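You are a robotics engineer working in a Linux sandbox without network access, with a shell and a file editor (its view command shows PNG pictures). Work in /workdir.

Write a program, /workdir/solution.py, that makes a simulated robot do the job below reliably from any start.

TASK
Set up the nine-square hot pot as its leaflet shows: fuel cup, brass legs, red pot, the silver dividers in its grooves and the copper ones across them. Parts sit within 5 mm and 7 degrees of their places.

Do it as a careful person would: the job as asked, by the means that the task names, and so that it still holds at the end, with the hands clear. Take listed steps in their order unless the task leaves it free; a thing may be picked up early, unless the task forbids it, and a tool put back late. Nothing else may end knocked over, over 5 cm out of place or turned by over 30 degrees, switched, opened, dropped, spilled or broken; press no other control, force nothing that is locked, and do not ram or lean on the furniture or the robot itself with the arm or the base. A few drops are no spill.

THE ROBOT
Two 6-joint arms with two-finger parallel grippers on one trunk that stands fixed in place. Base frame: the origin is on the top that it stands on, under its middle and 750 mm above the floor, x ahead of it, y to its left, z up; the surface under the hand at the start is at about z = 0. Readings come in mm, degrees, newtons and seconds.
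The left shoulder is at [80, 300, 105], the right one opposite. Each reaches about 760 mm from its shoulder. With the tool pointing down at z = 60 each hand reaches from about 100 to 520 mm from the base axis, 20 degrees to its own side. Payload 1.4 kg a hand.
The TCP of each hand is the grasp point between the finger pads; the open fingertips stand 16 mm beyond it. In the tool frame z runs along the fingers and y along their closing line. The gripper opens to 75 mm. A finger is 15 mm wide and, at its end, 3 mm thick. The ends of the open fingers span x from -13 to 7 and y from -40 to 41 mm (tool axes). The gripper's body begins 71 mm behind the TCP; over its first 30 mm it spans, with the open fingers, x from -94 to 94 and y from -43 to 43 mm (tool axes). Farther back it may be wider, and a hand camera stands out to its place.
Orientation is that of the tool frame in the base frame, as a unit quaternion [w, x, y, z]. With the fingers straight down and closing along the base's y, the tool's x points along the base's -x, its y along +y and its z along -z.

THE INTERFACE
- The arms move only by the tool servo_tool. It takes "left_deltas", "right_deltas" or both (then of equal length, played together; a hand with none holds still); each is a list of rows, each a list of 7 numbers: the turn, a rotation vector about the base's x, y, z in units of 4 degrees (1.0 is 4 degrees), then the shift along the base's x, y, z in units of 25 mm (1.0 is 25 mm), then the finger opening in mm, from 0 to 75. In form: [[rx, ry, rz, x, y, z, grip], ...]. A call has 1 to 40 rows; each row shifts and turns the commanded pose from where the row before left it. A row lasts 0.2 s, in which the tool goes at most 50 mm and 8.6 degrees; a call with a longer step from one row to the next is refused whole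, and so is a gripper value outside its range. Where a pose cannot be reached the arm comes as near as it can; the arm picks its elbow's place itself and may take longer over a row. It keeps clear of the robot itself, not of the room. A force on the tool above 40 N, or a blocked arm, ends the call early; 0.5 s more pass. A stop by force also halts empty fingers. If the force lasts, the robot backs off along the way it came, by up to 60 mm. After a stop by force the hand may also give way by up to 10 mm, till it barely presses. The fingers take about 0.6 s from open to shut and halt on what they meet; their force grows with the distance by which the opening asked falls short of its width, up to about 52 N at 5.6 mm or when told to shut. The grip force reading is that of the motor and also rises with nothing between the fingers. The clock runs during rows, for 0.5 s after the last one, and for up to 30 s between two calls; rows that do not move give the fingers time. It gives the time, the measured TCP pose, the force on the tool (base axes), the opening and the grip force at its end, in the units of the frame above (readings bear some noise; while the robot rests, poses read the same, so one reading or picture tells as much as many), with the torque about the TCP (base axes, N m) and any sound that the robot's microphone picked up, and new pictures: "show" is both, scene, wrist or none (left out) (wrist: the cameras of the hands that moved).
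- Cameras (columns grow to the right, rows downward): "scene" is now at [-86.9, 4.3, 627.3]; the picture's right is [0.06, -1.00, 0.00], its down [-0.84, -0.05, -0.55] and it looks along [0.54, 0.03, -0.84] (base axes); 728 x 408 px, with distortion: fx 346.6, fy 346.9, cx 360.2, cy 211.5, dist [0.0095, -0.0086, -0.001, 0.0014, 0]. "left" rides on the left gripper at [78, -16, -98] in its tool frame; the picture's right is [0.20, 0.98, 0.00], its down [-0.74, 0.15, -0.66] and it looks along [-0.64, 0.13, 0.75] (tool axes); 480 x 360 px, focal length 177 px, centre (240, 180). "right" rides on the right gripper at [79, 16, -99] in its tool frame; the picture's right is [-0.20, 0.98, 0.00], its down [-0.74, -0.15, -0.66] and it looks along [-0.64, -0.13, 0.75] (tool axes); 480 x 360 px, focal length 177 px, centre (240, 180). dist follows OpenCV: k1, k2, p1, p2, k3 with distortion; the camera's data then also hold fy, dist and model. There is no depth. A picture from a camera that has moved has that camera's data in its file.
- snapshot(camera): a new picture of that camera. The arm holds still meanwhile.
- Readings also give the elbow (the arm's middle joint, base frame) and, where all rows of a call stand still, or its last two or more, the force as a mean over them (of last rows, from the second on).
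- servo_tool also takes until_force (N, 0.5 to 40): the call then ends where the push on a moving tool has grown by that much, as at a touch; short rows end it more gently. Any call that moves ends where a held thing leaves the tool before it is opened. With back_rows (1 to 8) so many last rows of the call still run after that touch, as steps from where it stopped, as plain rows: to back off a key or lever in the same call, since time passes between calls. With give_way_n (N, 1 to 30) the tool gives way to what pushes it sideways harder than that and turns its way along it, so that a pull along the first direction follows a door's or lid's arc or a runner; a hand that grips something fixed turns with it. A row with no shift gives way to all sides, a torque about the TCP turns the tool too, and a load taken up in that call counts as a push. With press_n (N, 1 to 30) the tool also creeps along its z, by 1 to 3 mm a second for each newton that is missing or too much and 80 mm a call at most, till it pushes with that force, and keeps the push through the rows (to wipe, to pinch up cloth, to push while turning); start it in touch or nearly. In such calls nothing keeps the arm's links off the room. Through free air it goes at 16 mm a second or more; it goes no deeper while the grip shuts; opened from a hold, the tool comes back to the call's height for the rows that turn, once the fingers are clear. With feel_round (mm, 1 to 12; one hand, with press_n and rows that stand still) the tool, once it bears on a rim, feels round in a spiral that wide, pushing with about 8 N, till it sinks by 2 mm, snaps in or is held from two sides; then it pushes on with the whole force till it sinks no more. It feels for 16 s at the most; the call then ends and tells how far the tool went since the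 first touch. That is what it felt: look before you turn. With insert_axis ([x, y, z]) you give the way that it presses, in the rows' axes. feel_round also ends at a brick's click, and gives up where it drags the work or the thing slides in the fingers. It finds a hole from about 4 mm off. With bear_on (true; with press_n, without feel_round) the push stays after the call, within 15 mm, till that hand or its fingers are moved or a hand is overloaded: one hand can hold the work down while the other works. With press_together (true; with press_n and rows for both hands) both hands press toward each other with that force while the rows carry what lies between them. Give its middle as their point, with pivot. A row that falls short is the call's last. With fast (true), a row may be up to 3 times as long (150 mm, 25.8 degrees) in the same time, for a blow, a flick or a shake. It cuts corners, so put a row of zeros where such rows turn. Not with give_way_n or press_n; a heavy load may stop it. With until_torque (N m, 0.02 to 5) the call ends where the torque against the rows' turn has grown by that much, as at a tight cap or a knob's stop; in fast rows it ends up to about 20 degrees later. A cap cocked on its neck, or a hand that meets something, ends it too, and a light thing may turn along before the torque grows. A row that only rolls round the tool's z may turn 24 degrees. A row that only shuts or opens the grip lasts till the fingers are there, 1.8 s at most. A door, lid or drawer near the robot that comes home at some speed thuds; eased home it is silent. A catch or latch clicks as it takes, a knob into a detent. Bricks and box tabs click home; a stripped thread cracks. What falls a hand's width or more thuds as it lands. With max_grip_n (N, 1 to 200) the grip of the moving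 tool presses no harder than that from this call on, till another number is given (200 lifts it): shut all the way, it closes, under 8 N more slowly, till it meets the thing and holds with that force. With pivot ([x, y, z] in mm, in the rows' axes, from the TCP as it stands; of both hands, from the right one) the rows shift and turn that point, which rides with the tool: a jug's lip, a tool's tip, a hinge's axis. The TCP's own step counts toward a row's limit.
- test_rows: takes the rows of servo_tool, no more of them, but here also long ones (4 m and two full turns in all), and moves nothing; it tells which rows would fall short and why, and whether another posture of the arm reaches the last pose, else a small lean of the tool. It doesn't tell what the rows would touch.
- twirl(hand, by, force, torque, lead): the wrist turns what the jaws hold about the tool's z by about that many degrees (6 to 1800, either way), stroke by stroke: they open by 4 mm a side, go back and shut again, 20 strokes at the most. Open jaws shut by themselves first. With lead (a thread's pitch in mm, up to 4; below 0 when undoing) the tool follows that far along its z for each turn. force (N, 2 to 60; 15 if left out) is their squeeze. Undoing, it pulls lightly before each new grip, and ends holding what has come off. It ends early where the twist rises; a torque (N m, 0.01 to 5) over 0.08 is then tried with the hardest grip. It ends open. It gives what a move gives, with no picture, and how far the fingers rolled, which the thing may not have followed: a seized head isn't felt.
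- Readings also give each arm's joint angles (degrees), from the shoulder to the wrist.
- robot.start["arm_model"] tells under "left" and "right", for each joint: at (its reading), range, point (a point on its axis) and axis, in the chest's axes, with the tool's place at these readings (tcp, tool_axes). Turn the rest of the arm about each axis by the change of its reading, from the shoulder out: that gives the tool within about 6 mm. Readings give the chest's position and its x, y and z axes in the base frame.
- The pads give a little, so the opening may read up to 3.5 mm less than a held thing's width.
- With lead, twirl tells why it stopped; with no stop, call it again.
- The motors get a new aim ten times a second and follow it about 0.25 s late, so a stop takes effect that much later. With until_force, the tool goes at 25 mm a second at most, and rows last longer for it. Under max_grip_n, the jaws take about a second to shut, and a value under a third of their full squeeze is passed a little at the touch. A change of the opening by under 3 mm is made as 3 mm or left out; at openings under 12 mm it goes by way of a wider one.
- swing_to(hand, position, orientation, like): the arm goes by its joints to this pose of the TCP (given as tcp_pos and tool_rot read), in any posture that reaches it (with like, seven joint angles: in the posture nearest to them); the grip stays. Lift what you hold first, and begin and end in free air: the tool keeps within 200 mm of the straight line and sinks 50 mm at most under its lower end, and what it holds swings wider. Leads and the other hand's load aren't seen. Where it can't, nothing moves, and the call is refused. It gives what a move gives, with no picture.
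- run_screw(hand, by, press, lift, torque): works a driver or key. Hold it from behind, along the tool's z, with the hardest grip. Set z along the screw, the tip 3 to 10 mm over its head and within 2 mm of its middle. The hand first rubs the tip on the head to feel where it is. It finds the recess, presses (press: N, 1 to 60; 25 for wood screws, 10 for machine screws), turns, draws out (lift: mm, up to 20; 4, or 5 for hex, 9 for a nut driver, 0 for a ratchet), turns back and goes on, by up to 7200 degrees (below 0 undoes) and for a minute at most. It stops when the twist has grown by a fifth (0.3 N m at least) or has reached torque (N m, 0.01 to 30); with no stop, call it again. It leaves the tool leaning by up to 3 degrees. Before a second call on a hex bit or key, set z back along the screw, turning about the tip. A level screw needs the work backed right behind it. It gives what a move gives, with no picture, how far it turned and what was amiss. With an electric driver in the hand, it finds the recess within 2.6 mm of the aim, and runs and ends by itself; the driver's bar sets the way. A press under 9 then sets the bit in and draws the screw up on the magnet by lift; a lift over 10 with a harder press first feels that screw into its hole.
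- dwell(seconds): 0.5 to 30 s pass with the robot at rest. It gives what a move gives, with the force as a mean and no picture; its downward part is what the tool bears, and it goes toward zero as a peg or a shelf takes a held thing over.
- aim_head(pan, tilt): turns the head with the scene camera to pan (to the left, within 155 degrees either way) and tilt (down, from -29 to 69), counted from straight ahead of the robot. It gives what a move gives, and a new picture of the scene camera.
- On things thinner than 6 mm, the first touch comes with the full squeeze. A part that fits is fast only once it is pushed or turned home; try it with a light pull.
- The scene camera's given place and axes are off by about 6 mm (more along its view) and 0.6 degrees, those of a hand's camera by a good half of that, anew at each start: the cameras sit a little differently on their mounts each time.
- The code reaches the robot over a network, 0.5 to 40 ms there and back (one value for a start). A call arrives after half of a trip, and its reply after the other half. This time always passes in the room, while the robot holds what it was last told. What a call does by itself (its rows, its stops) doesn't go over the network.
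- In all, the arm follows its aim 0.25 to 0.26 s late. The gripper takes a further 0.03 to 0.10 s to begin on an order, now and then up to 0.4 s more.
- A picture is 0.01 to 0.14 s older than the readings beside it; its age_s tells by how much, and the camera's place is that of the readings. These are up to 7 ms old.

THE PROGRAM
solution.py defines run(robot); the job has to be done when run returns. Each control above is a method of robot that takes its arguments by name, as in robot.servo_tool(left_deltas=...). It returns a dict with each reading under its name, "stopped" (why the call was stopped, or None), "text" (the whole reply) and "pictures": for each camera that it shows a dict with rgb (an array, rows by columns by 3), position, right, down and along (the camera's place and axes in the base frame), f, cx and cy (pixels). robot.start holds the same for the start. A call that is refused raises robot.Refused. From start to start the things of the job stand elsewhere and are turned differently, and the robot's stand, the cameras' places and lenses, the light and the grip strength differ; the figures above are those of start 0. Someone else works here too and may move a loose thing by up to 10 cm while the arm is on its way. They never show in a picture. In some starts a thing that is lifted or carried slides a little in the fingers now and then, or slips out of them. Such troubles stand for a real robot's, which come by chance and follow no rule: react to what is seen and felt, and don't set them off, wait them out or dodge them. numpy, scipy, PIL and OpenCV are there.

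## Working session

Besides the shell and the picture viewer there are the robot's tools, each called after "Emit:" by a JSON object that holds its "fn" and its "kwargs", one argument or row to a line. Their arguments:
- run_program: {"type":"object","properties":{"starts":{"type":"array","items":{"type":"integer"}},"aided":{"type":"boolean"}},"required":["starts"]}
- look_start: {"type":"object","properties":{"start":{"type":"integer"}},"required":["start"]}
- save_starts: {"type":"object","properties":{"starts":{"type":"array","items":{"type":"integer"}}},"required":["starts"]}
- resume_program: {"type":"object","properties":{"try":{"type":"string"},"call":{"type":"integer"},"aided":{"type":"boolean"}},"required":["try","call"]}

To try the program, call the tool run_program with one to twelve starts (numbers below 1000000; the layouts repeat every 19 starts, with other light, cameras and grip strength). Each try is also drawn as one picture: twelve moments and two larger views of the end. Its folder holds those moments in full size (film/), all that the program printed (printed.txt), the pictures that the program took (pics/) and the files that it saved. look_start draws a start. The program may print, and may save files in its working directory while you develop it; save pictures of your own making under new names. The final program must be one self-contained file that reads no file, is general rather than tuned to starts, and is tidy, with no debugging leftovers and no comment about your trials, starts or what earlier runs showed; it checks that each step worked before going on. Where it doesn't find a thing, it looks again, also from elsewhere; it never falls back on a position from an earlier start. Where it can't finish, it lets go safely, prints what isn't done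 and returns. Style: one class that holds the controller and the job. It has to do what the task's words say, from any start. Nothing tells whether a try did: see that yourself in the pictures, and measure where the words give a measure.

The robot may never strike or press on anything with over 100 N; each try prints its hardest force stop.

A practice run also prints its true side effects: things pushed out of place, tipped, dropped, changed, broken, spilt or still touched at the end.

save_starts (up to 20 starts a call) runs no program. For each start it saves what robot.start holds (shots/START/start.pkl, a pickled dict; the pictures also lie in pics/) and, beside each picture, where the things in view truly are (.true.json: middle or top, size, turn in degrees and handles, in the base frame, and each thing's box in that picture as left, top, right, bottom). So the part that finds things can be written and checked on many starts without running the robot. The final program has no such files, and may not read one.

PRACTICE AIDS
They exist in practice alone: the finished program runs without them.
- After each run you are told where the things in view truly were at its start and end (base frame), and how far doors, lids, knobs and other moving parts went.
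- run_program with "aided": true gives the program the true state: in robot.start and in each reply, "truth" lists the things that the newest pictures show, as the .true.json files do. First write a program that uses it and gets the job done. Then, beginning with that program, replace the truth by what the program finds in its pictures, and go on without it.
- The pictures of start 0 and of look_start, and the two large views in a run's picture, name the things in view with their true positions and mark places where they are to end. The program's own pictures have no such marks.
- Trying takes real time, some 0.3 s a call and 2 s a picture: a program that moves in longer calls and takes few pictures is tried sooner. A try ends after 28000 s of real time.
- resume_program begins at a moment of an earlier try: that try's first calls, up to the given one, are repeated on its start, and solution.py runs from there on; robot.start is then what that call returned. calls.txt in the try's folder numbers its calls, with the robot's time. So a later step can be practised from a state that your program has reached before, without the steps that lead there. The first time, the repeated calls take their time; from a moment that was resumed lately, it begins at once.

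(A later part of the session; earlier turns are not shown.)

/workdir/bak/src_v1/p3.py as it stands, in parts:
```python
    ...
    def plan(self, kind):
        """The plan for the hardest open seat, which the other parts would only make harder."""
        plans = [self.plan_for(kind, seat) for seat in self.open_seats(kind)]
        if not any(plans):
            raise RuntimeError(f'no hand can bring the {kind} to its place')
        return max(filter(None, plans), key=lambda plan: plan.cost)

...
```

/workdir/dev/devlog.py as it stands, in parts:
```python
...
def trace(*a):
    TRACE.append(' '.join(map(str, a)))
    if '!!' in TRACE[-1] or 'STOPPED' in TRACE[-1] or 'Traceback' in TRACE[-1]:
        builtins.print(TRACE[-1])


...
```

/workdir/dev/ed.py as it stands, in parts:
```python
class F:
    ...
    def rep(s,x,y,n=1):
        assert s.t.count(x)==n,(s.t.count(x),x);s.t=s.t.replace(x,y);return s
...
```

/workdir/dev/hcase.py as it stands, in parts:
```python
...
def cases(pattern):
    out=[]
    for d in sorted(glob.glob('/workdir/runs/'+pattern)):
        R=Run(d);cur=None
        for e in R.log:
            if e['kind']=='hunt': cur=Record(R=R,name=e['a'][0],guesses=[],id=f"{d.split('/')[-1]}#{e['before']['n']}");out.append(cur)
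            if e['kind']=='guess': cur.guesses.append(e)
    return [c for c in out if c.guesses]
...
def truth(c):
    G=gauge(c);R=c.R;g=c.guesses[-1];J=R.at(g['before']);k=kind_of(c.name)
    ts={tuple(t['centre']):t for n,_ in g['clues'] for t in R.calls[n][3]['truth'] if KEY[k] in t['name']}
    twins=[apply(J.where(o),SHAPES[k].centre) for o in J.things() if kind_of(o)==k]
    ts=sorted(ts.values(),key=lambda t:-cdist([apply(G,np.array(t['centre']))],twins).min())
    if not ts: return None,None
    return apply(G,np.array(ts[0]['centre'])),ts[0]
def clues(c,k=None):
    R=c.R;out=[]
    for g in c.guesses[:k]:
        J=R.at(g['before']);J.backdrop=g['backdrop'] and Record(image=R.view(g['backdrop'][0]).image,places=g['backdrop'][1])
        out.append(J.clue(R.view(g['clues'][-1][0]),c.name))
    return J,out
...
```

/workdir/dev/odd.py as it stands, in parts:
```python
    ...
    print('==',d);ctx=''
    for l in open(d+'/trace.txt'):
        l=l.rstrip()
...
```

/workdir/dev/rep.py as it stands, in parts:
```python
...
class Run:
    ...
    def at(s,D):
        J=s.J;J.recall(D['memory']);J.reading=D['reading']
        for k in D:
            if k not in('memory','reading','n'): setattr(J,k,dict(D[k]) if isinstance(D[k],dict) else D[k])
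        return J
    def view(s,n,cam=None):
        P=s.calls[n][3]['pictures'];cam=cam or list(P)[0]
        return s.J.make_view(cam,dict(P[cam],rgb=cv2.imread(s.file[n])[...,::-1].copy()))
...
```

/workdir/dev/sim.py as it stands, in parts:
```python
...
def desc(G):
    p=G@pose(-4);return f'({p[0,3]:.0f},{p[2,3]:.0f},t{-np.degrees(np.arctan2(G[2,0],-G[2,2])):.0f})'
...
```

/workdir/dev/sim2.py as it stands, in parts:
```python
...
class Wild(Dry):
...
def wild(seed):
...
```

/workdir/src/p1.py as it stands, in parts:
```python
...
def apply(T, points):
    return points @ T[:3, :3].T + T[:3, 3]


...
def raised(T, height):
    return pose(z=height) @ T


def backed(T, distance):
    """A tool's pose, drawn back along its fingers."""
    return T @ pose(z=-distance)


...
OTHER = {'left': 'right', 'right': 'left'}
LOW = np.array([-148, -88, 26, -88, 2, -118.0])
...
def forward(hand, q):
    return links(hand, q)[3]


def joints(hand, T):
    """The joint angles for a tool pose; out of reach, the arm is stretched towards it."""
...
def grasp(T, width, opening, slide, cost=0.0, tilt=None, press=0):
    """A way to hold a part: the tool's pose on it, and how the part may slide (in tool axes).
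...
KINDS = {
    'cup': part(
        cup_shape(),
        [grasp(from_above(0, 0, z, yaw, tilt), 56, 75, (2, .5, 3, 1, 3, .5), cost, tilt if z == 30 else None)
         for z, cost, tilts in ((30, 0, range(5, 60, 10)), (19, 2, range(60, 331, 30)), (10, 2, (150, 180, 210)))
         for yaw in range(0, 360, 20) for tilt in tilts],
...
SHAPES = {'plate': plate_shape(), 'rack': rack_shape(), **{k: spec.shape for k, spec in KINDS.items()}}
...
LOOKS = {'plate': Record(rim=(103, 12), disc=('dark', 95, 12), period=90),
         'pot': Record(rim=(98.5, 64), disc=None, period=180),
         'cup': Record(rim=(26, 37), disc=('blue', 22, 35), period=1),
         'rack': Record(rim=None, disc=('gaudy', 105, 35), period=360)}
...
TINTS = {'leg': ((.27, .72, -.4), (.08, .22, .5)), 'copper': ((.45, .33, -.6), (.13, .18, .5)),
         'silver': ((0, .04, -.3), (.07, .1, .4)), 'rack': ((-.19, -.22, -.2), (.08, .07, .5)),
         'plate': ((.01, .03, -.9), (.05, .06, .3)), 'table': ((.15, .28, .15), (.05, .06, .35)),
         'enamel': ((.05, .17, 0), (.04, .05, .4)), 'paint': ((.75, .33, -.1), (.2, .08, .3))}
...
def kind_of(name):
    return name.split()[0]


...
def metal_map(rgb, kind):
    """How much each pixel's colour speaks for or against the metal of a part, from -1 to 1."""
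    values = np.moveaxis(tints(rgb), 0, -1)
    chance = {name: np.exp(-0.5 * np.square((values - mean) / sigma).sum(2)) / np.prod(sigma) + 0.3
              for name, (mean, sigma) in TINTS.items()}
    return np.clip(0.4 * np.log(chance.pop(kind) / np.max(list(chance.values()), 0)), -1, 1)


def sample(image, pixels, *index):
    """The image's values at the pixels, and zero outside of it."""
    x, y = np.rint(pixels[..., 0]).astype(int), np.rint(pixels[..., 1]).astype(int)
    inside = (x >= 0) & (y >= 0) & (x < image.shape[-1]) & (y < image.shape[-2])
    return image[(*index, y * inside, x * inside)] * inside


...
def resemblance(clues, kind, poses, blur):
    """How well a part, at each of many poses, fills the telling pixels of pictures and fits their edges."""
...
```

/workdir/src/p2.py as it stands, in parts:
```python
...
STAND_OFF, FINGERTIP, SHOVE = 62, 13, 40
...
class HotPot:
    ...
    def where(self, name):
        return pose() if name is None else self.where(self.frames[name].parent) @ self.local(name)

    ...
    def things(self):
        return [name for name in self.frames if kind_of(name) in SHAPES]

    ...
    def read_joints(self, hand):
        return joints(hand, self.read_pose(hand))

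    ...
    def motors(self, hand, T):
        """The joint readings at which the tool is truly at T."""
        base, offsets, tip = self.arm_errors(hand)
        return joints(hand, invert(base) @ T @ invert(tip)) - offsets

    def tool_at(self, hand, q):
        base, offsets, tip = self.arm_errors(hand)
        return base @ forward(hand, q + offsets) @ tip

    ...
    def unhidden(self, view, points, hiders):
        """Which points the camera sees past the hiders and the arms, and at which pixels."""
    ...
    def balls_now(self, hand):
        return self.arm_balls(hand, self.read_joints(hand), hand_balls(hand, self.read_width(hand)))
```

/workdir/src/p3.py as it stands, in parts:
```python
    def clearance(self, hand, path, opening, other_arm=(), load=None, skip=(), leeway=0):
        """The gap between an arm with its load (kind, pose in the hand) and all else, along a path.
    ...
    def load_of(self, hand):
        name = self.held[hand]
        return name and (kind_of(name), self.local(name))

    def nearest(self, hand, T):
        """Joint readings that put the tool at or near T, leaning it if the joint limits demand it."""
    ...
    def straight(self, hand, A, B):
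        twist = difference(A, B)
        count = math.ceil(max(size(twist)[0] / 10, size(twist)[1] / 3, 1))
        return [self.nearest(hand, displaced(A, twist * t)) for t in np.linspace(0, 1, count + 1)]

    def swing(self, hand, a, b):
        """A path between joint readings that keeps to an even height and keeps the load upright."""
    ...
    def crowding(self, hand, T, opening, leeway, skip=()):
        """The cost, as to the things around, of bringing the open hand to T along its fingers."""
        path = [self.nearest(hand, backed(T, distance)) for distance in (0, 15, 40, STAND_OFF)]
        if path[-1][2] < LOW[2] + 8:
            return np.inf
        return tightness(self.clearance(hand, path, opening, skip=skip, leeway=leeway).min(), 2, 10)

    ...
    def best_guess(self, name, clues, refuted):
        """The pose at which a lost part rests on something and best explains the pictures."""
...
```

```bash
cd /workdir; cat dev/hev.py | head -60; cat dev/findev.py | head -60; cat dev/mk.py
```

```text
# python dev/hev.py pattern "i,j,.." "key=value ..." [show]
exec(open('/workdir/dev/hcase.py').read())
from multiprocessing import Pool
CS=cases(sys.argv[1]);idx=range(len(CS)) if sys.argv[2]=='all' else list(map(int,sys.argv[2].split(',')))
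for kv in sys.argv[3].split():
    a,b=kv.split('=');P[a]=float(b)
def one(i):
    c=CS[i];p,t=truth(c);k=kind_of(c.name);J,C=clues(c,4);J.random=np.random.default_rng(1);t0=time.time();s=''
    for n in ([1,4] if 'first' in sys.argv else [4]):
        T=J.best_guess(c.name,C[:n],[])
        s+=f" {np.linalg.norm(apply(T,SHAPES[k].centre)-p):.0f}/{np.degrees(np.arccos(np.clip(T[2,2],-1,1))):.0f} ({resemblance(C[:n],k,T[None],1)[0]:.2f})"
    im=draw(c,C,[T],p) if 'show' in sys.argv else []
    return f"{i} {c.id} {c.name} true tilt {t['tilt']} |{s} {time.time()-t0:.0f}s",im[::2]+(im[1::2] if 'maps' in sys.argv else [])
with Pool(2) as pool: res=pool.map(one,idx,1)
for r,_ in res: print(r)
if 'show' in sys.argv: tile([m for _,ims in res for m in ims],'/workdir/dev/a.png',4)
# evaluates search on the survey picture of all runs, also with spoiled pictures
import sys,glob,time,re; sys.path.insert(0,'/workdir/dev')
from rep import *
TR={}
for s in range(19):
    t=json.load(open(f'/workdir/shots/{s}/pics/000_scene.true.json'))['things']
    TR[s]={k:next(((x['centre'],x['yaw']) for x in t if n in x['name']),None) for k,n in dict(plate='stove plate',pot='hot pot',cup='fuel cup',rack='blue drying').items()}
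CACHE='/workdir/dev/findcases.pkl'
C=pickle.load(open(CACHE,'rb')) if os.path.exists(CACHE) else {}
for d in sorted(glob.glob('/workdir/runs/01*')):
    k=d.split('/')[-1]
    if k in C or not os.path.exists(d+'/log.pkl'): continue
    R=Run(d);e=next(e for e in R.log if e['kind']=='find');f=next(f for f in R.fits if f['camera']=='scene')
    P=R.calls[f['pic']][3]['pictures']['scene']
    C[k]=dict(reading=f['before']['reading'],pic=dict(P,rgb=cv2.imread(R.file[f['pic']])[...,::-1].copy()))
    pickle.dump(C,open(CACHE,'wb'))
def spoil(rgb,mode):
    x=rgb/255.
    if mode==1: x=np.minimum(x*1.25+.04,1)
    if mode==2: x=cv2.GaussianBlur(x*[1.08,1,.9],(0,0),.8)
    if mode==3: x=x*.6+np.random.default_rng(0).normal(size=x.shape)*.012
    return (np.clip(x,0,1)*255).astype('uint8')
if __name__=='__main__':
  names=sys.argv[1].split(',');modes=[int(m) for m in sys.argv[2]];part=int(sys.argv[3]);sh=[];t0=time.process_time();N=0
  for k in list(C)[part::2]:
    c=C[k];T=TR[int(k.split('start')[1])%19]
    for m in modes:
        rb=Record(start=c['reading'],Refused=KeyError,aim_head=lambda pan,tilt:dict(c['reading'],pictures=dict(scene=dict(c['pic'],rgb=spoil(c['pic']['rgb'],m)))))
        J=HotPot(rb);v=J.aim_head(0,58)
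        for n in names:
            ok=J.search(v,n);N+=1
            if not T[n]: continue
            W=J.where(n);e=np.linalg.norm(W[:2,3]-T[n][0][:2]);p=LOOKS[n].period;a=(math.degrees(math.atan2(W[1,0],W[0,0]))-T[n][1]+p/2)%p-p/2
            if not ok or e>19 or abs(a)>4: print(k,m,n,'ok' if ok else 'NONE',f'{e:.0f} {a:.0f} share {J.shares["scene"][-1]:.2f}',flush=True)
            else: sh.append(J.shares['scene'][-1])
  print(N,np.percentile(sh,[0,5,50,100]).round(2).tolist(),(time.process_time()-t0)/N)
import sys
t=''.join(open(f'/workdir/src/p{i}.py').read() for i in (1,2,3))
if 'dev' in sys.argv:
    t+="\nTRACED='survey inspect find take place line_up lower recover review hunt lose release set_down shove'.split()\n"+open('/workdir/dev/devlog.py').read()
    for a in sys.argv[2:]: t+='\n'+open(a).read()
open('/workdir/solution.py','w').write(t)
compile(t,'solution.py','exec');print(len(t.splitlines()),'lines')
```

```bash
cd /workdir; cat > dev/t38.py <<'EOF'
# all convincing sightings in hunts: colour measure versus truth
import sys,glob; sys.path.insert(0,'/workdir/dev')
from rep import *
KEY=dict(cup='cup', leg='leg', pot='hot pot', silver='silver', copper='copper')
def colour(J,v,name):
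    kind=kind_of(name);T=J.where(name);spots,normals=KINDS[kind].wrapping
    pts=apply(T,spots);n=normals@T[:3,:3].T;eye=J.where(f'{v.camera} camera')[:3,3];rays=eye-pts
    facing=np.maximum((rays*n).sum(1),0)/np.linalg.norm(rays,axis=1)
    clear,px=J.unhidden(v,pts,[o for o in J.things() if o!=name])
    w=facing*clear
    if w.sum()<1e-3: return 0,0,0
    m=sample(metal_map(v.rgb,kind),px)
    return w.sum(),(m*w).sum()/w.sum(),(sample(v.colours['blue'],px)*w).sum()/w.sum()
for d in sorted(glob.glob('/workdir/runs/0[12]*')):
    if not os.path.exists(d+'/trace.txt') or ' hunt ' not in open(d+'/trace.txt').read(): continue
    try: R=Run(d)
    except Exception as e: print(d,e);continue
    name=None
    for i,e in enumerate(R.log):
        if e['kind']=='hunt': name=e['a'][0];print(d[-13:],name)
        elif e['kind'] in('take','find','shove','review','recover','inspect'): name=None
        elif e['kind']=='fit' and e['name']==name and kind_of(name) in TINTS:
            try: J=R.at(e['after']);v=R.view(e['pic'])
            except Exception as x: print('  ',repr(x));continue
            c=apply(J.where(name),SHAPES[kind_of(name)].centre)
            seen=[t for n in range(e['pic']-12,e['pic']+1) if n in R.calls for t in R.calls[n][3].get('truth') or [] if KEY[kind_of(name)] in t['name']]
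            err=min([np.linalg.norm(t['centre']-c) for t in seen],default=-1)
            w,m,b=colour(J,v,name)
            print(f"    #{e['pic']} share {e['r']['share']:.2f} ev {e['r']['evidence']:.0f} at {c.round()} err {err:.0f} | w {w:.0f} metal {m:.2f} blue {b:.2f}",'<<<' if err>9 and e['r']['share']>.55 else '')
EOF
python dev/t38.py 2>&1 | tail -n 220
```

```text
s/010_start12 copper 1
ns/011_start0 leg 2
Traceback (most recent call last):
  File "/workdir/dev/t38.py", line 29, in <module>
    print(f"    #{e['pic']} share {e['r']['share']:.2f} ev {e['r']['evidence']:.0f} at {c.round()} err {err:.0f} | w {w:.0f} metal {m:.2f} blue {b:.2f}",'<<<' if err>9 and e['r']['share']>.55 else '')
                                                            ~~~~~~^^^^^^^^^^^^
KeyError: 'evidence'
```

```bash
cd /workdir; sed -i "s/e\['r'\]\['evidence'\]/e['r'].get('evidence',0)/" dev/t38.py; python dev/t38.py 2>&1 | tail -n 220
```

```text
    #245 share 0.63 ev 5 at [ 405. -206.   55.] err 11 | w 10 metal 0.88 blue 0.00 <<<
    #247 share 0.85 ev 5 at [ 405. -202.   55.] err 12 | w 4 metal 0.33 blue 0.10 <<<
    #249 share 0.82 ev 2 at [ 404. -202.   56.] err 11 | w 6 metal 0.57 blue 0.00 <<<
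020_start1005 leg 2
    #265 share 0.99 ev 11 at [ 372. -169.   57.] err 7 | w 32 metal 0.96 blue 0.00 
    #267 share 0.98 ev 10 at [ 370. -169.   58.] err 6 | w 12 metal 0.81 blue 0.00 
    #269 share 0.87 ev 11 at [ 370. -171.   59.] err 4 | w 32 metal 0.90 blue 0.00 
020_start1005 leg 1
    #337 share 0.74 ev 10 at [ 388. -203.   53.] err 7 | w 29 metal 0.77 blue 0.02 
    #339 share 0.95 ev 12 at [ 378. -198.   62.] err 5 | w 18 metal 0.82 blue 0.02 
    #341 share 0.88 ev 13 at [ 378. -199.   63.] err 4 | w 28 metal 0.81 blue 0.00 
020_start1005 leg 1
    #378 share 0.94 ev 13 at [ 374. -401.   24.] err 6 | w 37 metal 0.78 blue 0.00 
    #380 share 0.72 ev 6 at [ 374. -402.   22.] err 6 | w 28 metal 0.36 blue 0.00 
    #382 share 0.79 ev 11 at [ 375. -400.   22.] err 6 | w 31 metal 0.83 blue 0.00 
020_start1005 leg 1
    #399 share 0.63 ev 11 at [ 390. -391.    8.] err 7 | w 35 metal 0.88 blue 0.00 
    #401 share 0.80 ev 6 at [ 391. -392.    5.] err 6 | w 24 metal 0.73 blue 0.00 
    #403 share 0.85 ev 15 at [ 391. -391.    8.] err 7 | w 35 metal 0.85 blue 0.00 
020_start1005 leg 1
    #418 share 0.93 ev 17 at [ 368. -405.    9.] err 6 | w 35 metal 0.80 blue 0.00 
    #420 share 0.84 ev 8 at [ 369. -405.    6.] err 6 | w 26 metal 0.71 blue 0.00 
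    #422 share 0.80 ev 16 at [ 370. -405.    7.] err 7 | w 35 metal 0.83 blue 0.00 
020_start1005 leg 3
    #478 share 0.98 ev 16 at [ 397. -202.   55.] err 5 | w 23 metal 0.66 blue 0.01 
    #480 share 0.87 ev 10 at [ 397. -201.   55.] err 5 | w 9 metal 0.25 blue 0.01 
    #482 share 0.94 ev 12 at [ 397. -202.   55.] err 4 | w 20 metal 0.59 blue 0.01 
021_start1007 cup
021_start1007 leg 3
    #200 share 0.78 ev 9 at [ 473. -218.   40.] err 11 | w 20 metal 0.36 blue 0.00 <<<
    #202 share 0.93 ev 15 at [ 468. -216.   48.] err 3 | w 8 metal 0.31 blue 0.01 
    #204 share 0.98 ev 18 at [ 468. -216.   50.] err 3 | w 15 metal -0.17 blue 0.07 
021_start1007 copper 1
    #418 share 1.00 ev 25 at [ 371. -237.   34.] err 3 | w 21 metal 0.66 blue 0.00 
    #420 share 0.98 ev 24 at [ 371. -237.   33.] err 3 | w 10 metal 0.63 blue 0.00 
    #422 share 0.94 ev 27 at [ 370. -237.   34.] err 3 | w 13 metal 0.79 blue 0.00 
021_start1008 silver 2
    #357 share 0.97 ev 34 at [ 222. -174.   49.] err 8 | w 14 metal -0.23 blue 0.25 
    #359 share 0.87 ev 25 at [ 223. -174.   48.] err 7 | w 5 metal -0.25 blue 0.20 
    #361 share 0.93 ev 34 at [ 222. -173.   48.] err 7 | w 27 metal 0.01 blue 0.04 
021_start1009 silver 1
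    #244 share 0.82 ev 28 at [ 343. -245.   45.] err 16 | w 37 metal -0.37 blue 0.30 <<<
    #246 share 0.81 ev 17 at [ 341. -236.   49.] err 17 | w 30 metal -0.95 blue 0.69 <<<
    #248 share 0.80 ev 20 at [ 341. -244.   47.] err 19 | w 28 metal -0.32 blue 0.23 <<<
021_start1009 silver 1
    #268 share 0.88 ev 14 at [ 381. -228.   34.] err 26 | w 18 metal -0.19 blue 0.03 <<<
    #270 share 0.99 ev 28 at [ 319. -244.   33.] err 6 | w 2 metal -0.04 blue 0.00 
    #272 share 0.95 ev 22 at [ 315. -242.   35.] err 7 | w 13 metal -0.22 blue 0.00 
021_start1009 silver 2
    #331 share 0.99 ev 26 at [ 351. -241.   34.] err 6 | w 16 metal 0.08 blue 0.34 
    #333 share 0.94 ev 23 at [ 351. -241.   34.] err 6 | w 8 metal -0.40 blue 0.35 
    #335 share 0.94 ev 23 at [ 351. -241.   33.] err 6 | w 10 metal -0.09 blue 0.31 
021_start1009 copper 1
    #426 share 0.99 ev 38 at [ 360. -233.   24.] err 6 | w 39 metal -0.49 blue 0.00 
    #428 share 0.99 ev 30 at [ 360. -233.   23.] err 7 | w 31 metal 0.55 blue 0.00 
    #430 share 0.90 ev 28 at [ 361. -234.   23.] err 7 | w 32 metal -0.22 blue 0.00 
021_start1010 leg 1
    #146 share 0.48 ev -2 at [104. -61.  20.] err 18 | w 32 metal -0.26 blue 0.00 
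    #148 share 0.91 ev 13 at [119. -69.  32.] err 5 | w 27 metal 0.77 blue 0.00 
    #150 share 0.86 ev 14 at [120. -70.  31.] err 6 | w 11 metal 0.53 blue 0.00 
021_start1010 leg 3
    #226 share 0.94 ev 15 at [369. -74.  29.] err 7 | w 21 metal 0.77 blue 0.00 
    #228 share 0.85 ev 8 at [369. -74.  29.] err 6 | w 9 metal 0.73 blue 0.00 
    #230 share 0.78 ev 10 at [370. -75.  29.] err 7 | w 21 metal 0.56 blue 0.00 
021_start1010 copper 2
    #415 share 0.28 ev 4 at [ 340. -269.   32.] err 4 | w 14 metal 0.75 blue 0.00 
    #417 share 0.70 ev 12 at [ 339. -270.   31.] err 6 | w 9 metal 0.54 blue 0.02 
    #419 share 0.95 ev 15 at [ 340. -269.   33.] err 6 | w 7 metal 0.52 blue 0.00 
021_start1011 copper 2
    #338 share 0.67 ev 11 at [ 306. -190.   35.] err 22 | w 35 metal -0.52 blue 0.61 <<<
    #340 share 0.70 ev 11 at [ 307. -199.   35.] err 15 | w 15 metal -0.77 blue 0.64 <<<
    #342 share 0.81 ev 16 at [ 306. -188.   36.] err 23 | w 33 metal -0.39 blue 0.46 <<<
021_start1011 copper 2
    #357 share 0.87 ev 6 at [ 233. -189.   26.] err 90 | w 4 metal -1.00 blue 0.71 <<<
    #359 share 0.84 ev 6 at [ 337. -201.   18.] err 18 | w 5 metal -0.38 blue 0.17 <<<
    #361 share 0.98 ev 14 at [ 341. -200.   36.] err 5 | w 10 metal -0.18 blue 0.00 
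    #363 share 0.79 ev 9 at [ 342. -201.   38.] err 4 | w 1 metal -0.57 blue 0.02 
021_start1011 copper 2
    #380 share 0.98 ev 8 at [ 342. -200.   36.] err 5 | w 12 metal -0.12 blue 0.00 
    #382 share 0.97 ev 24 at [ 342. -199.   34.] err 6 | w 22 metal 0.36 blue 0.00 
    #384 share 1.00 ev 16 at [ 343. -200.   35.] err 5 | w 11 metal -0.24 blue 0.00 
021_start1011 copper 2
    #399 share 0.75 ev 9 at [ 344. -189.   31.] err 19 | w 26 metal -0.62 blue 0.20 <<<
    #401 share 0.74 ev 7 at [ 352. -202.   25.] err 16 | w 29 metal -0.18 blue 0.19 <<<
    #403 share 0.92 ev 7 at [ 352. -195.   16.] err 26 | w 3 metal -0.43 blue 0.23 <<<
    #405 share 0.83 ev 13 at [ 356. -203.   27.] err 13 | w 8 metal 0.35 blue 0.08 <<<
021_start1011 copper 2
    #424 share 0.54 ev -1 at [ 291. -201.   23.] err 48 | w 34 metal -0.95 blue 0.90 
    #426 share 0.85 ev 14 at [ 333. -198.   24.] err 23 | w 17 metal -0.34 blue 0.49 <<<
    #428 share 0.88 ev 6 at [ 350. -196.   15.] err 27 | w 2 metal -0.04 blue 0.00 <<<
    #430 share 0.98 ev 21 at [ 363. -201.   38.] err 8 | w 8 metal 0.12 blue 0.00 
    #432 share 0.88 ev 21 at [ 363. -201.   38.] err 8 | w 5 metal 0.11 blue 0.00 
021_start1011 copper 1
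    #456 share 0.82 ev 34 at [304.  32. 153.] err 4 | w 30 metal -0.52 blue 0.00 
    #458 share 0.83 ev 35 at [304.  33. 153.] err 5 | w 30 metal -0.17 blue 0.00 
    #460 share 0.90 ev 33 at [304.  33. 153.] err 5 | w 29 metal 0.11 blue 0.00 
021_start1011 copper 2
    #467 share 0.97 ev 22 at [ 364. -201.   35.] err 8 | w 7 metal -0.14 blue 0.16 
    #469 share 1.00 ev 23 at [ 364. -200.   37.] err 7 | w 10 metal -0.09 blue 0.00 
    #471 share 0.99 ev 25 at [ 365. -200.   35.] err 9 | w 3 metal 0.26 blue 0.00 <<<
021_start1011 copper 1
    #475 share 0.83 ev 33 at [304.  32. 153.] err 4 | w 30 metal -0.55 blue 0.00 
    #477 share 0.84 ev 36 at [304.  33. 154.] err 5 | w 30 metal -0.17 blue 0.00 
    #479 share 0.89 ev 34 at [304.  33. 153.] err 5 | w 29 metal 0.10 blue 0.00 
021_start1011 copper 2
    #486 share 0.98 ev 21 at [ 364. -200.   35.] err 9 | w 7 metal -0.12 blue 0.10 <<<
    #488 share 0.99 ev 24 at [ 364. -200.   38.] err 7 | w 10 metal -0.16 blue 0.00 
    #490 share 0.85 ev 25 at [ 365. -202.   37.] err 7 | w 3 metal 0.02 blue 0.00 
021_start1011 copper 1
    #494 share 0.83 ev 34 at [304.  32. 153.] err 4 | w 30 metal -0.65 blue 0.00 
    #496 share 0.82 ev 35 at [304.  33. 154.] err 5 | w 30 metal -0.18 blue 0.00 
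    #498 share 0.87 ev 33 at [304.  33. 153.] err 5 | w 29 metal 0.13 blue 0.00 
021_start1011 copper 2
    #505 share 0.98 ev 21 at [ 363. -200.   35.] err 9 | w 7 metal -0.22 blue 0.12 
    #507 share 0.97 ev 21 at [ 364. -200.   36.] err 8 | w 10 metal -0.14 blue 0.00 
    #509 share 0.99 ev 23 at [ 365. -200.   35.] err 9 | w 4 metal 0.30 blue 0.00 
021_start1011 copper 1
    #513 share 0.82 ev 33 at [304.  32. 153.] err 4 | w 30 metal -0.54 blue 0.00 
    #515 share 0.80 ev 34 at [304.  33. 153.] err 5 | w 30 metal -0.16 blue 0.00 
    #517 share 0.90 ev 34 at [304.  33. 153.] err 5 | w 29 metal 0.11 blue 0.00 
021_start1011 copper 2
    #524 share 0.97 ev 21 at [ 364. -200.   35.] err 9 | w 7 metal -0.02 blue 0.10 <<<
    #526 share 0.98 ev 22 at [ 363. -200.   38.] err 7 | w 10 metal -0.10 blue 0.00 
    #528 share 0.93 ev 28 at [ 364. -202.   37.] err 7 | w 3 metal 0.25 blue 0.00 
021_start1011 copper 1
    #532 share 0.84 ev 33 at [304.  32. 153.] err 5 | w 30 metal -0.53 blue 0.00 
    #534 share 0.84 ev 35 at [303.  33. 153.] err 5 | w 30 metal -0.17 blue 0.00 
    #536 share 0.93 ev 34 at [304.  33. 153.] err 5 | w 29 metal 0.09 blue 0.00 
021_start1011 copper 2
    #543 share 0.98 ev 21 at [ 364. -200.   34.] err 9 | w 7 metal -0.10 blue 0.10 <<<
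    #545 share 0.99 ev 25 at [ 363. -200.   38.] err 7 | w 10 metal -0.15 blue 0.00 
    #547 share 0.89 ev 27 at [ 364. -202.   37.] err 7 | w 3 metal 0.21 blue 0.00 
021_start1011 copper 1
    #551 share 0.82 ev 33 at [304.  32. 153.] err 5 | w 30 metal -0.55 blue 0.00 
    #553 share 0.82 ev 35 at [303.  33. 154.] err 5 | w 30 metal -0.21 blue 0.00 
    #555 share 0.89 ev 34 at [304.  33. 153.] err 5 | w 29 metal 0.12 blue 0.00 
021_start1011 copper 2
    #562 share 0.98 ev 21 at [ 365. -199.   34.] err 11 | w 7 metal 0.01 blue 0.07 <<<
    #564 share 0.99 ev 24 at [ 363. -199.   37.] err 8 | w 10 metal -0.18 blue 0.00 
    #566 share 0.98 ev 22 at [ 364. -199.   36.] err 9 | w 4 metal 0.39 blue 0.00 <<<
021_start1011 copper 1
    #570 share 0.84 ev 34 at [304.  32. 153.] err 5 | w 30 metal -0.54 blue 0.00 
    #572 share 0.83 ev 35 at [304.  33. 154.] err 5 | w 30 metal -0.24 blue 0.00 
    #574 share 0.91 ev 33 at [304.  33. 153.] err 5 | w 29 metal 0.07 blue 0.00 
021_start1011 copper 2
    #581 share 0.98 ev 21 at [ 364. -200.   34.] err 9 | w 7 metal -0.23 blue 0.12 <<<
    #583 share 1.00 ev 22 at [ 364. -199.   36.] err 9 | w 10 metal -0.15 blue 0.00 
    #585 share 0.92 ev 29 at [ 365. -202.   38.] err 7 | w 2 metal 0.04 blue 0.00 
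021_start1011 copper 1
    #589 share 0.83 ev 34 at [304.  32. 153.] err 5 | w 30 metal -0.54 blue 0.00 
    #591 share 0.83 ev 35 at [303.  33. 154.] err 5 | w 30 metal -0.17 blue 0.00 
    #593 share 0.90 ev 33 at [304.  33. 153.] err 5 | w 29 metal 0.09 blue 0.00 
021_start1011 copper 2
    #600 share 0.96 ev 21 at [ 364. -200.   35.] err 8 | w 7 metal -0.10 blue 0.13 
    #602 share 0.96 ev 22 at [ 363. -199.   37.] err 8 | w 10 metal -0.14 blue 0.00 
    #604 share 0.92 ev 25 at [ 365. -199.   36.] err 9 | w 3 metal 0.42 blue 0.00 <<<
021_start1011 copper 1
    #608 share 0.85 ev 34 at [304.  33. 154.] err 5 | w 30 metal -0.55 blue 0.00 
    #610 share 0.84 ev 36 at [304.  33. 154.] err 5 | w 30 metal -0.15 blue 0.00 
    #612 share 0.90 ev 33 at [304.  33. 153.] err 6 | w 29 metal 0.10 blue 0.00 
021_start1011 copper 2
    #619 share 0.98 ev 21 at [ 364. -200.   35.] err 9 | w 7 metal -0.19 blue 0.12 
    #621 share 1.00 ev 23 at [ 364. -200.   37.] err 8 | w 10 metal -0.11 blue 0.00 
    #623 share 0.95 ev 27 at [ 365. -200.   36.] err 9 | w 3 metal 0.17 blue 0.00 
021_start1011 copper 1
    #627 share 0.84 ev 34 at [304.  33. 153.] err 5 | w 30 metal -0.55 blue 0.00 
    #629 share 0.83 ev 35 at [304.  33. 153.] err 5 | w 30 metal -0.15 blue 0.00 
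    #631 share 0.89 ev 33 at [304.  33. 153.] err 5 | w 29 metal 0.12 blue 0.00 
021_start1011 copper 2
    #638 share 0.99 ev 21 at [ 365. -199.   33.] err 11 | w 7 metal -0.12 blue 0.11 <<<
    #640 share 0.97 ev 23 at [ 364. -199.   36.] err 9 | w 10 metal -0.15 blue 0.00 
    #642 share 0.94 ev 26 at [ 364. -199.   37.] err 9 | w 3 metal 0.41 blue 0.00 
021_start1011 copper 1
    #646 share 0.83 ev 33 at [304.  33. 153.] err 5 | w 30 metal -0.56 blue 0.00 
    #648 share 0.83 ev 35 at [304.  33. 153.] err 5 | w 30 metal -0.18 blue 0.00 
    #650 share 0.89 ev 34 at [304.  33. 153.] err 5 | w 29 metal 0.11 blue 0.00 
021_start1011 copper 2
    #657 share 0.98 ev 21 at [ 364. -200.   35.] err 9 | w 7 metal -0.15 blue 0.09 
    #659 share 1.00 ev 21 at [ 364. -198.   35.] err 10 | w 10 metal -0.23 blue 0.00 <<<
    #661 share 0.99 ev 22 at [ 365. -198.   35.] err 11 | w 3 metal 0.15 blue 0.00 <<<
021_start1011 copper 1
    #665 share 0.84 ev 34 at [304.  33. 154.] err 5 | w 30 metal -0.55 blue 0.00 
    #667 share 0.82 ev 35 at [304.  33. 154.] err 5 | w 30 metal -0.18 blue 0.00 
    #669 share 0.92 ev 34 at [304.  33. 153.] err 5 | w 30 metal 0.10 blue 0.00 
021_start1011 copper 2
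    #676 share 0.97 ev 21 at [ 364. -199.   34.] err 10 | w 7 metal -0.14 blue 0.10 <<<
    #678 share 0.99 ev 25 at [ 363. -200.   38.] err 8 | w 10 metal -0.13 blue 0.00 
    #680 share 0.97 ev 28 at [ 365. -201.   37.] err 8 | w 2 metal -0.02 blue 0.00 
021_start1011 copper 1
    #684 share 0.84 ev 34 at [304.  32. 153.] err 5 | w 30 metal -0.64 blue 0.00 
    #686 share 0.83 ev 35 at [303.  33. 154.] err 5 | w 30 metal -0.16 blue 0.00 
    #688 share 0.89 ev 32 at [304.  33. 153.] err 5 | w 29 metal 0.13 blue 0.00 
021_start1011 copper 2
    #695 share 0.97 ev 21 at [ 364. -199.   34.] err 10 | w 7 metal -0.11 blue 0.06 <<<
    #697 share 1.00 ev 22 at [ 364. -200.   37.] err 8 | w 10 metal -0.14 blue 0.00 
    #699 share 0.99 ev 29 at [ 366. -199.   36.] err 10 | w 2 metal 0.29 blue 0.00 <<<
021_start1011 copper 1
    #703 share 0.85 ev 34 at [304.  33. 154.] err 5 | w 30 metal -0.51 blue 0.00 
    #705 share 0.81 ev 35 at [304.  33. 153.] err 5 | w 30 metal -0.14 blue 0.00 
    #707 share 0.90 ev 33 at [304.  33. 153.] err 5 | w 29 metal 0.13 blue 0.00 
021_start1011 copper 2
    #714 share 0.98 ev 21 at [ 364. -199.   34.] err 10 | w 7 metal -0.12 blue 0.10 <<<
    #716 share 0.98 ev 20 at [ 364. -199.   36.] err 9 | w 10 metal -0.17 blue 0.00 
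    #718 share 0.95 ev 26 at [ 364. -199.   37.] err 9 | w 3 metal 0.17 blue 0.00 
021_start1011 copper 1
    #722 share 0.84 ev 34 at [304.  33. 153.] err 5 | w 30 metal -0.68 blue 0.00 
    #724 share 0.85 ev 37 at [303.  33. 154.] err 5 | w 30 metal -0.20 blue 0.00 
    #726 share 0.88 ev 33 at [303.  33. 153.] err 5 | w 29 metal 0.10 blue 0.00 
021_start1012 leg 1
    #111 share 0.82 ev 17 at [323. 158.  17.] err 8 | w 36 metal 0.94 blue 0.00 
    #113 share 0.86 ev 13 at [323. 158.  16.] err 8 | w 30 metal 0.82 blue 0.00 
    #115 share 1.00 ev 9 at [323. 158.  17.] err 8 | w 21 metal 0.93 blue 0.00 
021_start1012 leg 3
    #139 share 0.96 ev 22 at [369.  -9.  28.] err 7 | w 36 metal 0.94 blue 0.00 
    #141 share 0.80 ev 15 at [371.  -8.  26.] err 5 | w 31 metal 0.94 blue 0.00 
    #143 share 0.95 ev 15 at [370.  -7.  27.] err 7 | w 29 metal 0.88 blue 0.00 
021_start1012 silver 2
    #364 share 0.96 ev 32 at [289. -72.  40.] err 5 | w 35 metal -0.83 blue 0.00 
    #366 share 0.92 ev 20 at [290. -74.  39.] err 4 | w 20 metal -0.98 blue 0.00 
    #368 share 0.86 ev 20 at [290. -72.  40.] err 5 | w 29 metal -0.62 blue 0.00 
```

```bash
cd /workdir; cat dev/hcase.py; cat dev/show.py; grep -E "FAIL|\[!|\[cr" /tmp/o1 /tmp/o2 | head; wc -l /tmp/o1 /tmp/o2
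```

```text
# offline replays of the hunts in logs
exec(open('/workdir/dev/rep.py').read().split("if __name__")[0])
import glob,time
KEY=dict(cup='fuel cup',leg='stove leg',pot='red hot pot',silver='silver',copper='copper',plate='stove plate',rack='blue drying')
def cases(pattern):
    out=[]
    for d in sorted(glob.glob('/workdir/runs/'+pattern)):
        R=Run(d);cur=None
        for e in R.log:
            if e['kind']=='hunt': cur=Record(R=R,name=e['a'][0],guesses=[],id=f"{d.split('/')[-1]}#{e['before']['n']}");out.append(cur)
            if e['kind']=='guess': cur.guesses.append(e)
    return [c for c in out if c.guesses]
def gauge(c):
    "my frame from the true one"
    R=c.R;e=[e for e in R.log if e['kind']=='take'][0];J=R.at(e['before']);tr=R.calls[[n for n in sorted(R.file) if 'scene' in R.calls[n][3]['pictures'] and n<=e['before']['n']][-1]][3]['truth']
    A=[];B=[]
    for name in J.things():
        k=kind_of(name);m=apply(J.where(name),SHAPES[k].centre);ts=[t['centre'] for t in tr if KEY[k] in t['name']]
        if ts and k!='rack':
            t=min(ts,key=lambda t:np.linalg.norm(t-m))
            if np.linalg.norm(t-m)<16: A.append(t);B.append(m)
    A=np.array(A);B=np.array(B);a=A[:,:2]-A[:,:2].mean(0);b=B[:,:2]-B[:,:2].mean(0)
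    yaw=np.degrees(np.arctan2((a[:,0]*b[:,1]-a[:,1]*b[:,0]).sum(),(a*b).sum()))
    return pose(*B[:,:2].mean(0))@pose(yaw=yaw)@pose(*-A[:,:2].mean(0))
def truth(c):
    G=gauge(c);R=c.R;g=c.guesses[-1];J=R.at(g['before']);k=kind_of(c.name)
    ts={tuple(t['centre']):t for n,_ in g['clues'] for t in R.calls[n][3]['truth'] if KEY[k] in t['name']}
    twins=[apply(J.where(o),SHAPES[k].centre) for o in J.things() if kind_of(o)==k]
    ts=sorted(ts.values(),key=lambda t:-cdist([apply(G,np.array(t['centre']))],twins).min())
    if not ts: return None,None
    return apply(G,np.array(ts[0]['centre'])),ts[0]
def clues(c,k=None):
    R=c.R;out=[]
    for g in c.guesses[:k]:
        J=R.at(g['before']);J.backdrop=g['backdrop'] and Record(image=R.view(g['backdrop'][0]).image,places=g['backdrop'][1])
        out.append(J.clue(R.view(g['clues'][-1][0]),c.name))
    return J,out
def draw(c,C,poses,point,sc=2,w=90,h=70,maps=True):
    ims=[];spec=KINDS[kind_of(c.name)]
    for cl in C:
        m=project(cl.view,apply(invert(cl.camera),point));z=sc*(1.6 if cl.view.camera=='scene' else 1)
        M=np.array([[z,0,w*sc-z*m[0]],[0,z,h*sc-z*m[1]]]);S=(2*w*sc,2*h*sc)
        im=cv2.warpAffine((255*(cl.view.rgb/255.)**.7).astype('uint8'),M,S,flags=cv2.INTER_CUBIC)
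        for P,col in zip(poses,((0,255,0),(255,0,255))):
            for a,b in project(cl.view,apply(invert(cl.camera)@P,spec.shape.edges))@M[:,:2].T+M[:,2]: cv2.line(im,tuple(int(x) for x in a*.8+b*.2),tuple(int(x) for x in b*.8+a*.2),col,1)
        ims.append(im)
        if maps:
            t=np.clip(128+120*cl.telling,0,255);e=np.clip(300*cl.edges[1].max(0),0,255)
            ims.append(cv2.warpAffine(np.dstack([t,np.maximum(t*.8,e),t]).astype('uint8'),M,S))
    return ims
# drawing helpers for the solution's views; exec after the solution
def overlay(J,v,names,scale=3,crop=None,gamma=.7,pad=25):
    im=(255*(v.rgb/255.)**gamma).astype('uint8');im=cv2.resize(im,None,fx=scale,fy=scale,interpolation=cv2.INTER_CUBIC);ov=im.copy();allU=[]
    for name in names:
        E=J.visible(v,name,J.things())[0] if isinstance(name,str) else name[1]
        if not isinstance(name,str): name=name[0]
        if not len(E): continue
        T=invert(J.where(v.camera+' camera'))@J.where(name);U=project(v,apply(T,E));allU.append(U.reshape(-1,2))
        o,c,w,_=scan(v,T,E,4);m,t=nearest_edges(o,c,v.floor,.7);ok=(t>0)&(abs(m)<.8)
        for (a,b),k in zip(U,ok):
            a,b=a*.8+b*.2,a*.2+b*.8
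            cv2.line(ov,tuple(int(x) for x in ((a+.5)*scale-.5)*8),tuple(int(x) for x in ((b+.5)*scale-.5)*8),(0,255,0) if k else (255,0,255),1,cv2.LINE_AA,3)
    im=cv2.addWeighted(im,.25,ov,.75,0)
    if crop=='auto':
        if not allU: return im
        U=np.concatenate(allU);crop=[*np.maximum(U.min(0)-pad,0).astype(int),*(U.max(0)+pad).astype(int)]
    if crop: im=im[crop[1]*scale:crop[3]*scale,crop[0]*scale:crop[2]*scale]
    return im
def tile(ims,out,cols):
    w=max(m.shape[1] for m in ims);h=max(m.shape[0] for m in ims)
    W=np.zeros((h*((len(ims)+cols-1)//cols),w*cols,3),'uint8')
    for i,m in enumerate(ims): W[(i//cols)*h:(i//cols)*h+m.shape[0],(i%cols)*w:(i%cols)*w+m.shape[1]]=m
    cv2.imwrite(out,W[...,::-1])
   7 /tmp/o1
   8 /tmp/o2
  15 total
```

```bash
cd /workdir; cat > dev/t39.py <<'EOF'
# blue penalty in the hunts' clues
exec(open('/workdir/dev/hcase.py').read())
from multiprocessing import Pool
CS=cases('015_*')+cases('021_*')
out=[];seen=set()
for c in CS:
    if kind_of(c.name) not in TINTS: continue
    p,t=truth(c)
    if p is None: continue
    key=(c.id.split('#')[0],c.name,tuple((p/6).round()),round(t['tilt']/8))
    if key in seen or (c.id.startswith('021_start1011') and int(c.id.split('#')[1])>470): continue
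    seen.add(key);out.append(c)
CS=out
def one(i):
    c=CS[i];p,t=truth(c);k=kind_of(c.name);J,C=clues(c,4);s=''
    base=[cl.telling.copy() for cl in C]
    for pen in eval(sys.argv[1]):
        for cl,b in zip(C,base): cl.telling=b-pen*cl.view.colours['blue']*(cl.view.camera!='scene')
        J.random=np.random.default_rng(1)
        T=J.best_guess(c.name,C,[])
        s+=f" {np.linalg.norm(apply(T,SHAPES[k].centre)-p):3.0f}/{np.degrees(np.arccos(np.clip(T[2,2],-1,1))):3.0f} ({resemblance(C,k,T[None],1)[0]:.2f})"
    print(f"{i:2d} {c.id:18s} {c.name:9s} true tilt {t['tilt']:5.0f} |{s}",flush=True)
print(len(CS),flush=True)
with Pool(2) as pool: pool.map(one,range(len(CS)),1)
EOF
(python dev/t39.py "(0,0.5)" > /tmp/t39.txt 2>&1 &) ; sleep 570; cat /tmp/t39.txt; grep -E "FAIL|\[!|\[cr" /tmp/o1 /tmp/o2 | head; wc -l /tmp/o1 /tmp/o2
```

```text
/tmp/o1:248/1 cup:l leg:l leg:l leg:r43>l29>r>l leg:r pot:l sil:l sil:l (L2) cop:l35 [!the left arm has no clear way] (L2) cop:l43 [!the left arm has no clear way] (L2) (L2) cop:l51 [!the left arm has no clear way] (L4) (L4) cop:l25 cop:r31>l18>r | gap 8 22s
/tmp/o2:229/1 cup:l leg:l leg:l26>r>l leg:r leg:r44>l29>r>l pot:l sil:l sil:l (L2) cop:l33 [!the left arm has no clear way] (L2) cop:l41 [!the left arm has no clear way] (L2) (L2) cop:l49 [!the left arm has no clear way] (L4) (L4) cop:l16 cop:r32>l19>r | gap 9 24s
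  34 /tmp/o1
  35 /tmp/o2
  69 total
```

```bash
cd /workdir/dev; cat > t40.py <<'EOF'
from sim2 import *
_r=Wild.route
def route(s,h,T,o):
    try: return _r(s,h,T,o)
    except RuntimeError:
        print('NOWAY',h,s.held,'from',s.where(h)[:3,3],s.read_joints(h),'to',T[:3,3],s.motors(h,T),'grasp',desc(s.plan.grasp.pose) if hasattr(s.plan,'grasp') else '',file=sys.stderr)
        start=s.tool_at(h,joints(h,s.goal[h]))
        for height in (0,150,210,270):
            ups=[s.straight(h,e,raised(e,max(0,height-e[2,3]))) for e in (start,T)]
            p=ups[0]+s.swing(h,ups[0][-1],ups[1][-1])+ups[1][::-1];B=s.balls_now(OTHER[h])
            g=s.clearance(h,p,o,B,s.load_of(h));i=g.argmin();why=[n for n in s.things() if s.clearance(h,p[i:i+1],o,B,s.load_of(h),skip=[n])[0]>g[i]+.01]
            print('   ',height,f'gap {g.min():.0f} at {i}/{len(g)} ends {g[0]:.0f} {g[-1]:.0f}',why,forward(h,p[i])[:3,3],p[i],file=sys.stderr)
        raise
Wild.route=route
for n in eval(sys.argv[1]): J=wild(n)
for n in LOOKS: print(n,J.where(n)[:3,3],math.degrees(math.atan2(J.where(n)[1,0],J.where(n)[0,0])))
EOF
python t40.py "[229]"; free -m
```

```text
229/1 cup:l leg:l leg:l26>r>l leg:r leg:r44>l29>r>l pot:l sil:l sil:l (L2) cop:l33 [!the left arm has no clear way] (L2) cop:l41 [!the left arm has no clear way] (L2) (L2) cop:l49 [!the left arm has no clear way] (L4) (L4) cop:l16 cop:r32>l19>r | gap 9 33s
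plate [418.1  18.2   0. ] -8.214529379607209
pot [418.1  18.2  88. ] -8.214529379607209
cup [418.1  18.2  12. ] 11.785470620392788
rack [ 314.7 -223.3    0. ] -89.1505494606203
               total        used        free      shared  buff/cache   available
Mem:            3984         505        3359          13         353        3479
Swap:              0           0           0NOWAY left {'left': None, 'right': None} from [285.6 459.8 176.3] [-40.  -0.  92.  78.  90.   0.] to [ 289.2 -123.    85. ] [ 55.   16.6 101.8  20.3  67.7 -29. ] grasp (-54,36,t45)
    0 gap -21 at 41/48 ends 64 4 ['pot'] [344.5 -52.4  99.7] [ 46.1  14.9 100.4  26.3  69.8 -26.3]
    150 gap -15 at 46/53 ends 64 4 ['pot'] [ 291.8 -106.1  147.2] [ 55.   14.6  91.5  32.5  67.7 -29. ]
    210 gap -15 at 55/62 ends 64 4 ['pot'] [ 291.8 -106.1  149.2] [ 55.   14.6  91.1  33.   67.7 -29. ]
    270 gap -15 at 70/74 ends 64 4 ['pot'] [ 292.  -106.4  120.8] [ 55.   15.3  96.8  26.7  67.7 -29. ]
NOWAY left {'left': None, 'right': None} from [285.6 459.8 176.3] [-40.  -0.  92.  78.  90.   0.] to [ 289.2 -123.    85. ] [ 55.   16.6 101.8  20.3  67.7 -29. ] grasp (-54,36,t45)
    0 gap -21 at 41/48 ends 64 4 ['pot'] [344.5 -52.4  99.7] [ 46.1  14.9 100.4  26.3  69.8 -26.3]
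    150 gap -15 at 46/53 ends 64 4 ['pot'] [ 291.8 -106.1  147.2] [ 55.   14.6  91.5  32.5  67.7 -29. ]
    210 gap -15 at 55/62 ends 64 4 ['pot'] [ 291.8 -106.1  149.2] [ 55.   14.6  91.1  33.   67.7 -29. ]
    270 gap -15 at 70/74 ends 64 4 ['pot'] [ 292.  -106.4  120.8] [ 55.   15.3  96.8  26.7  67.7 -29. ]
NOWAY left {'left': None, 'right': None} from [285.6 459.8 176.3] [-40.  -0.  92.  78.  90.   0.] to [ 289.2 -123.    85. ] [ 55.   16.6 101.8  20.3  67.7 -29. ] grasp (-54,36,t45)
    0 gap -21 at 41/48 ends 64 4 ['pot'] [344.5 -52.4  99.7] [ 46.1  14.9 100.4  26.3  69.8 -26.3]
    150 gap -15 at 46/53 ends 64 4 ['pot'] [ 291.8 -106.1  147.2] [ 55.   14.6  91.5  32.5  67.7 -29. ]
    210 gap -15 at 55/62 ends 64 4 ['pot'] [ 291.8 -106.1  149.2] [ 55.   14.6  91.1  33.   67.7 -29. ]
    270 gap -15 at 70/74 ends 64 4 ['pot'] [ 292.  -106.4  120.8] [ 55.   15.3  96.8  26.7  67.7 -29. ]
```

```bash
cd /workdir; cat dev/ed.py; cat > dev/e_13.py <<'EOF'
from ed import *
with F('p3.py') as f:
    f.rep('''        """The cost, as to the things around, of bringing the open hand to T along its fingers."""
        path = [self.nearest(hand, backed(T, distance)) for distance in (0, 15, 40, STAND_OFF)]
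        if path[-1][2] < LOW[2] + 8:
            return np.inf
''','''        """The cost, as to the things around, of bringing the open hand down and to T along its fingers."""
        path = [self.nearest(hand, backed(T, distance)) for distance in (0, 15, 40, STAND_OFF)]
        if path[-1][2] < LOW[2] + 8:
            return np.inf
        path += [self.nearest(hand, raised(backed(T, distance), 45)) for distance in (0, STAND_OFF)]
''')
EOF
cd dev; python e_13.py; python sim2.py "[229,248,210,1,20,39]"
```

```text
class F:
    def __init__(s,p): s.p='/workdir/src/'+p;s.t=open(s.p).read()
    def rep(s,x,y,n=1):
        assert s.t.count(x)==n,(s.t.count(x),x);s.t=s.t.replace(x,y);return s
    def cut(s,a,b,y):
        i=s.t.index(a);j=s.t.index(b,i+1) if b else len(s.t);s.t=s.t[:i]+y+s.t[j:];return s
    def __enter__(s): return s
    def __exit__(s,e,*a):
        if e is None: open(s.p,'w').write(s.t)
229/1 cup:l leg:l leg:l26>r>l leg:r leg:r44>l29>r>l pot:l sil:l sil:l (L2) cop:r36>l23>r cop:r32>l19>r | gap 11 31s
248/1 cup:l leg:l leg:l leg:r43>l29>r>l leg:r pot:l sil:l sil:l (L2) cop:r36>l23>r cop:r31>l18>r | gap 6 31s
210/1 cup:l leg:l leg:r leg:r43>l29>r>l leg:r pot:l sil:l sil:l (L2) cop:l15 cop:r31>l18>r | gap 1 30s
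1/1 cup:l leg:r leg:l leg:r30>l36>r21>l36>r21 leg:r pot:l sil:l sil:l cop:r36>l23>r cop:r | gap 6 26s
20/1 cup:l~ leg:l leg:l29>r>l leg:r43>l29>r>l leg:r pot:l sil:l sil:l~ (L2) cop:r36>l23>r~ cop:r31>l18>r | gap 11 33s
39/1 cup:l~ leg:r~ leg:r leg:r~ leg:r pot:l sil:r sil:l cop:r35>l22>r cop:r~ | gap 9 28s
```

```bash
cd /workdir; cat > dev/t39.py <<'EOF'
# blue penalty in the hunts' clues
exec(open('/workdir/dev/hcase.py').read())
seen=set()
for d in sys.argv[2:]:
  for c in cases(d):
    if kind_of(c.name) not in TINTS: continue
    p,t=truth(c)
    if p is None: continue
    key=(c.id.split('#')[0],c.name,tuple((p/6).round()),round(t['tilt']/8))
    if key in seen or (c.id.startswith('021_start1011') and int(c.id.split('#')[1])>470): continue
    seen.add(key)
    k=kind_of(c.name);J,C=clues(c,4);s=''
    base=[cl.telling.copy() for cl in C]
    for pen in eval(sys.argv[1]):
        for cl,b in zip(C,base): cl.telling=b-pen*cl.view.colours['blue']*(cl.view.camera!='scene')
        J.random=np.random.default_rng(1)
        T=J.best_guess(c.name,C,[])
        s+=f" {np.linalg.norm(apply(T,SHAPES[k].centre)-p):3.0f}/{np.degrees(np.arccos(np.clip(T[2,2],-1,1))):3.0f} ({resemblance(C,k,T[None],1)[0]:.2f})"
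    print(f"{c.id:18s} {c.name:9s} true tilt {t['tilt']:5.0f} |{s}",flush=True)
EOF
timeout 570 python dev/t39.py "(0,0.5)" 021_start1009 021_start1011 021_start1008; grep -E "FAIL|\[!|\[cr" /tmp/o1 /tmp/o2 | grep -v "/1 "; wc -l /tmp/o1 /tmp/o2
```

```text
021_start1009#241  silver 1  true tilt     0 |  33/ 94 (0.27)   2/  2 (0.25)
021_start1009#265  silver 1  true tilt     6 |  57/ 51 (0.50)  57/ 52 (0.46)
021_start1009#328  silver 2  true tilt     0 |   3/  1 (0.62)   4/  1 (0.56)
021_start1009#423  copper 1  true tilt    90 |   4/ 91 (1.94)   4/ 91 (1.93)
021_start1011#335  copper 2  true tilt    40 |  33/ 37 (0.54)  25/  0 (0.36)
021_start1011#354  copper 2  true tilt    48 |   4/ 51 (0.20)   2/ 51 (0.21)
021_start1011#377  copper 2  true tilt    48 |   2/ 50 (0.28)   3/ 50 (0.28)
/tmp/o2:291/6 cup:l leg:l leg:r leg:r leg:r pot:l sil:r sil:l [!the left arm has no clear way] cop:l cop:l | gap 1 26s
   69 /tmp/o1
   70 /tmp/o2
  139 total
```

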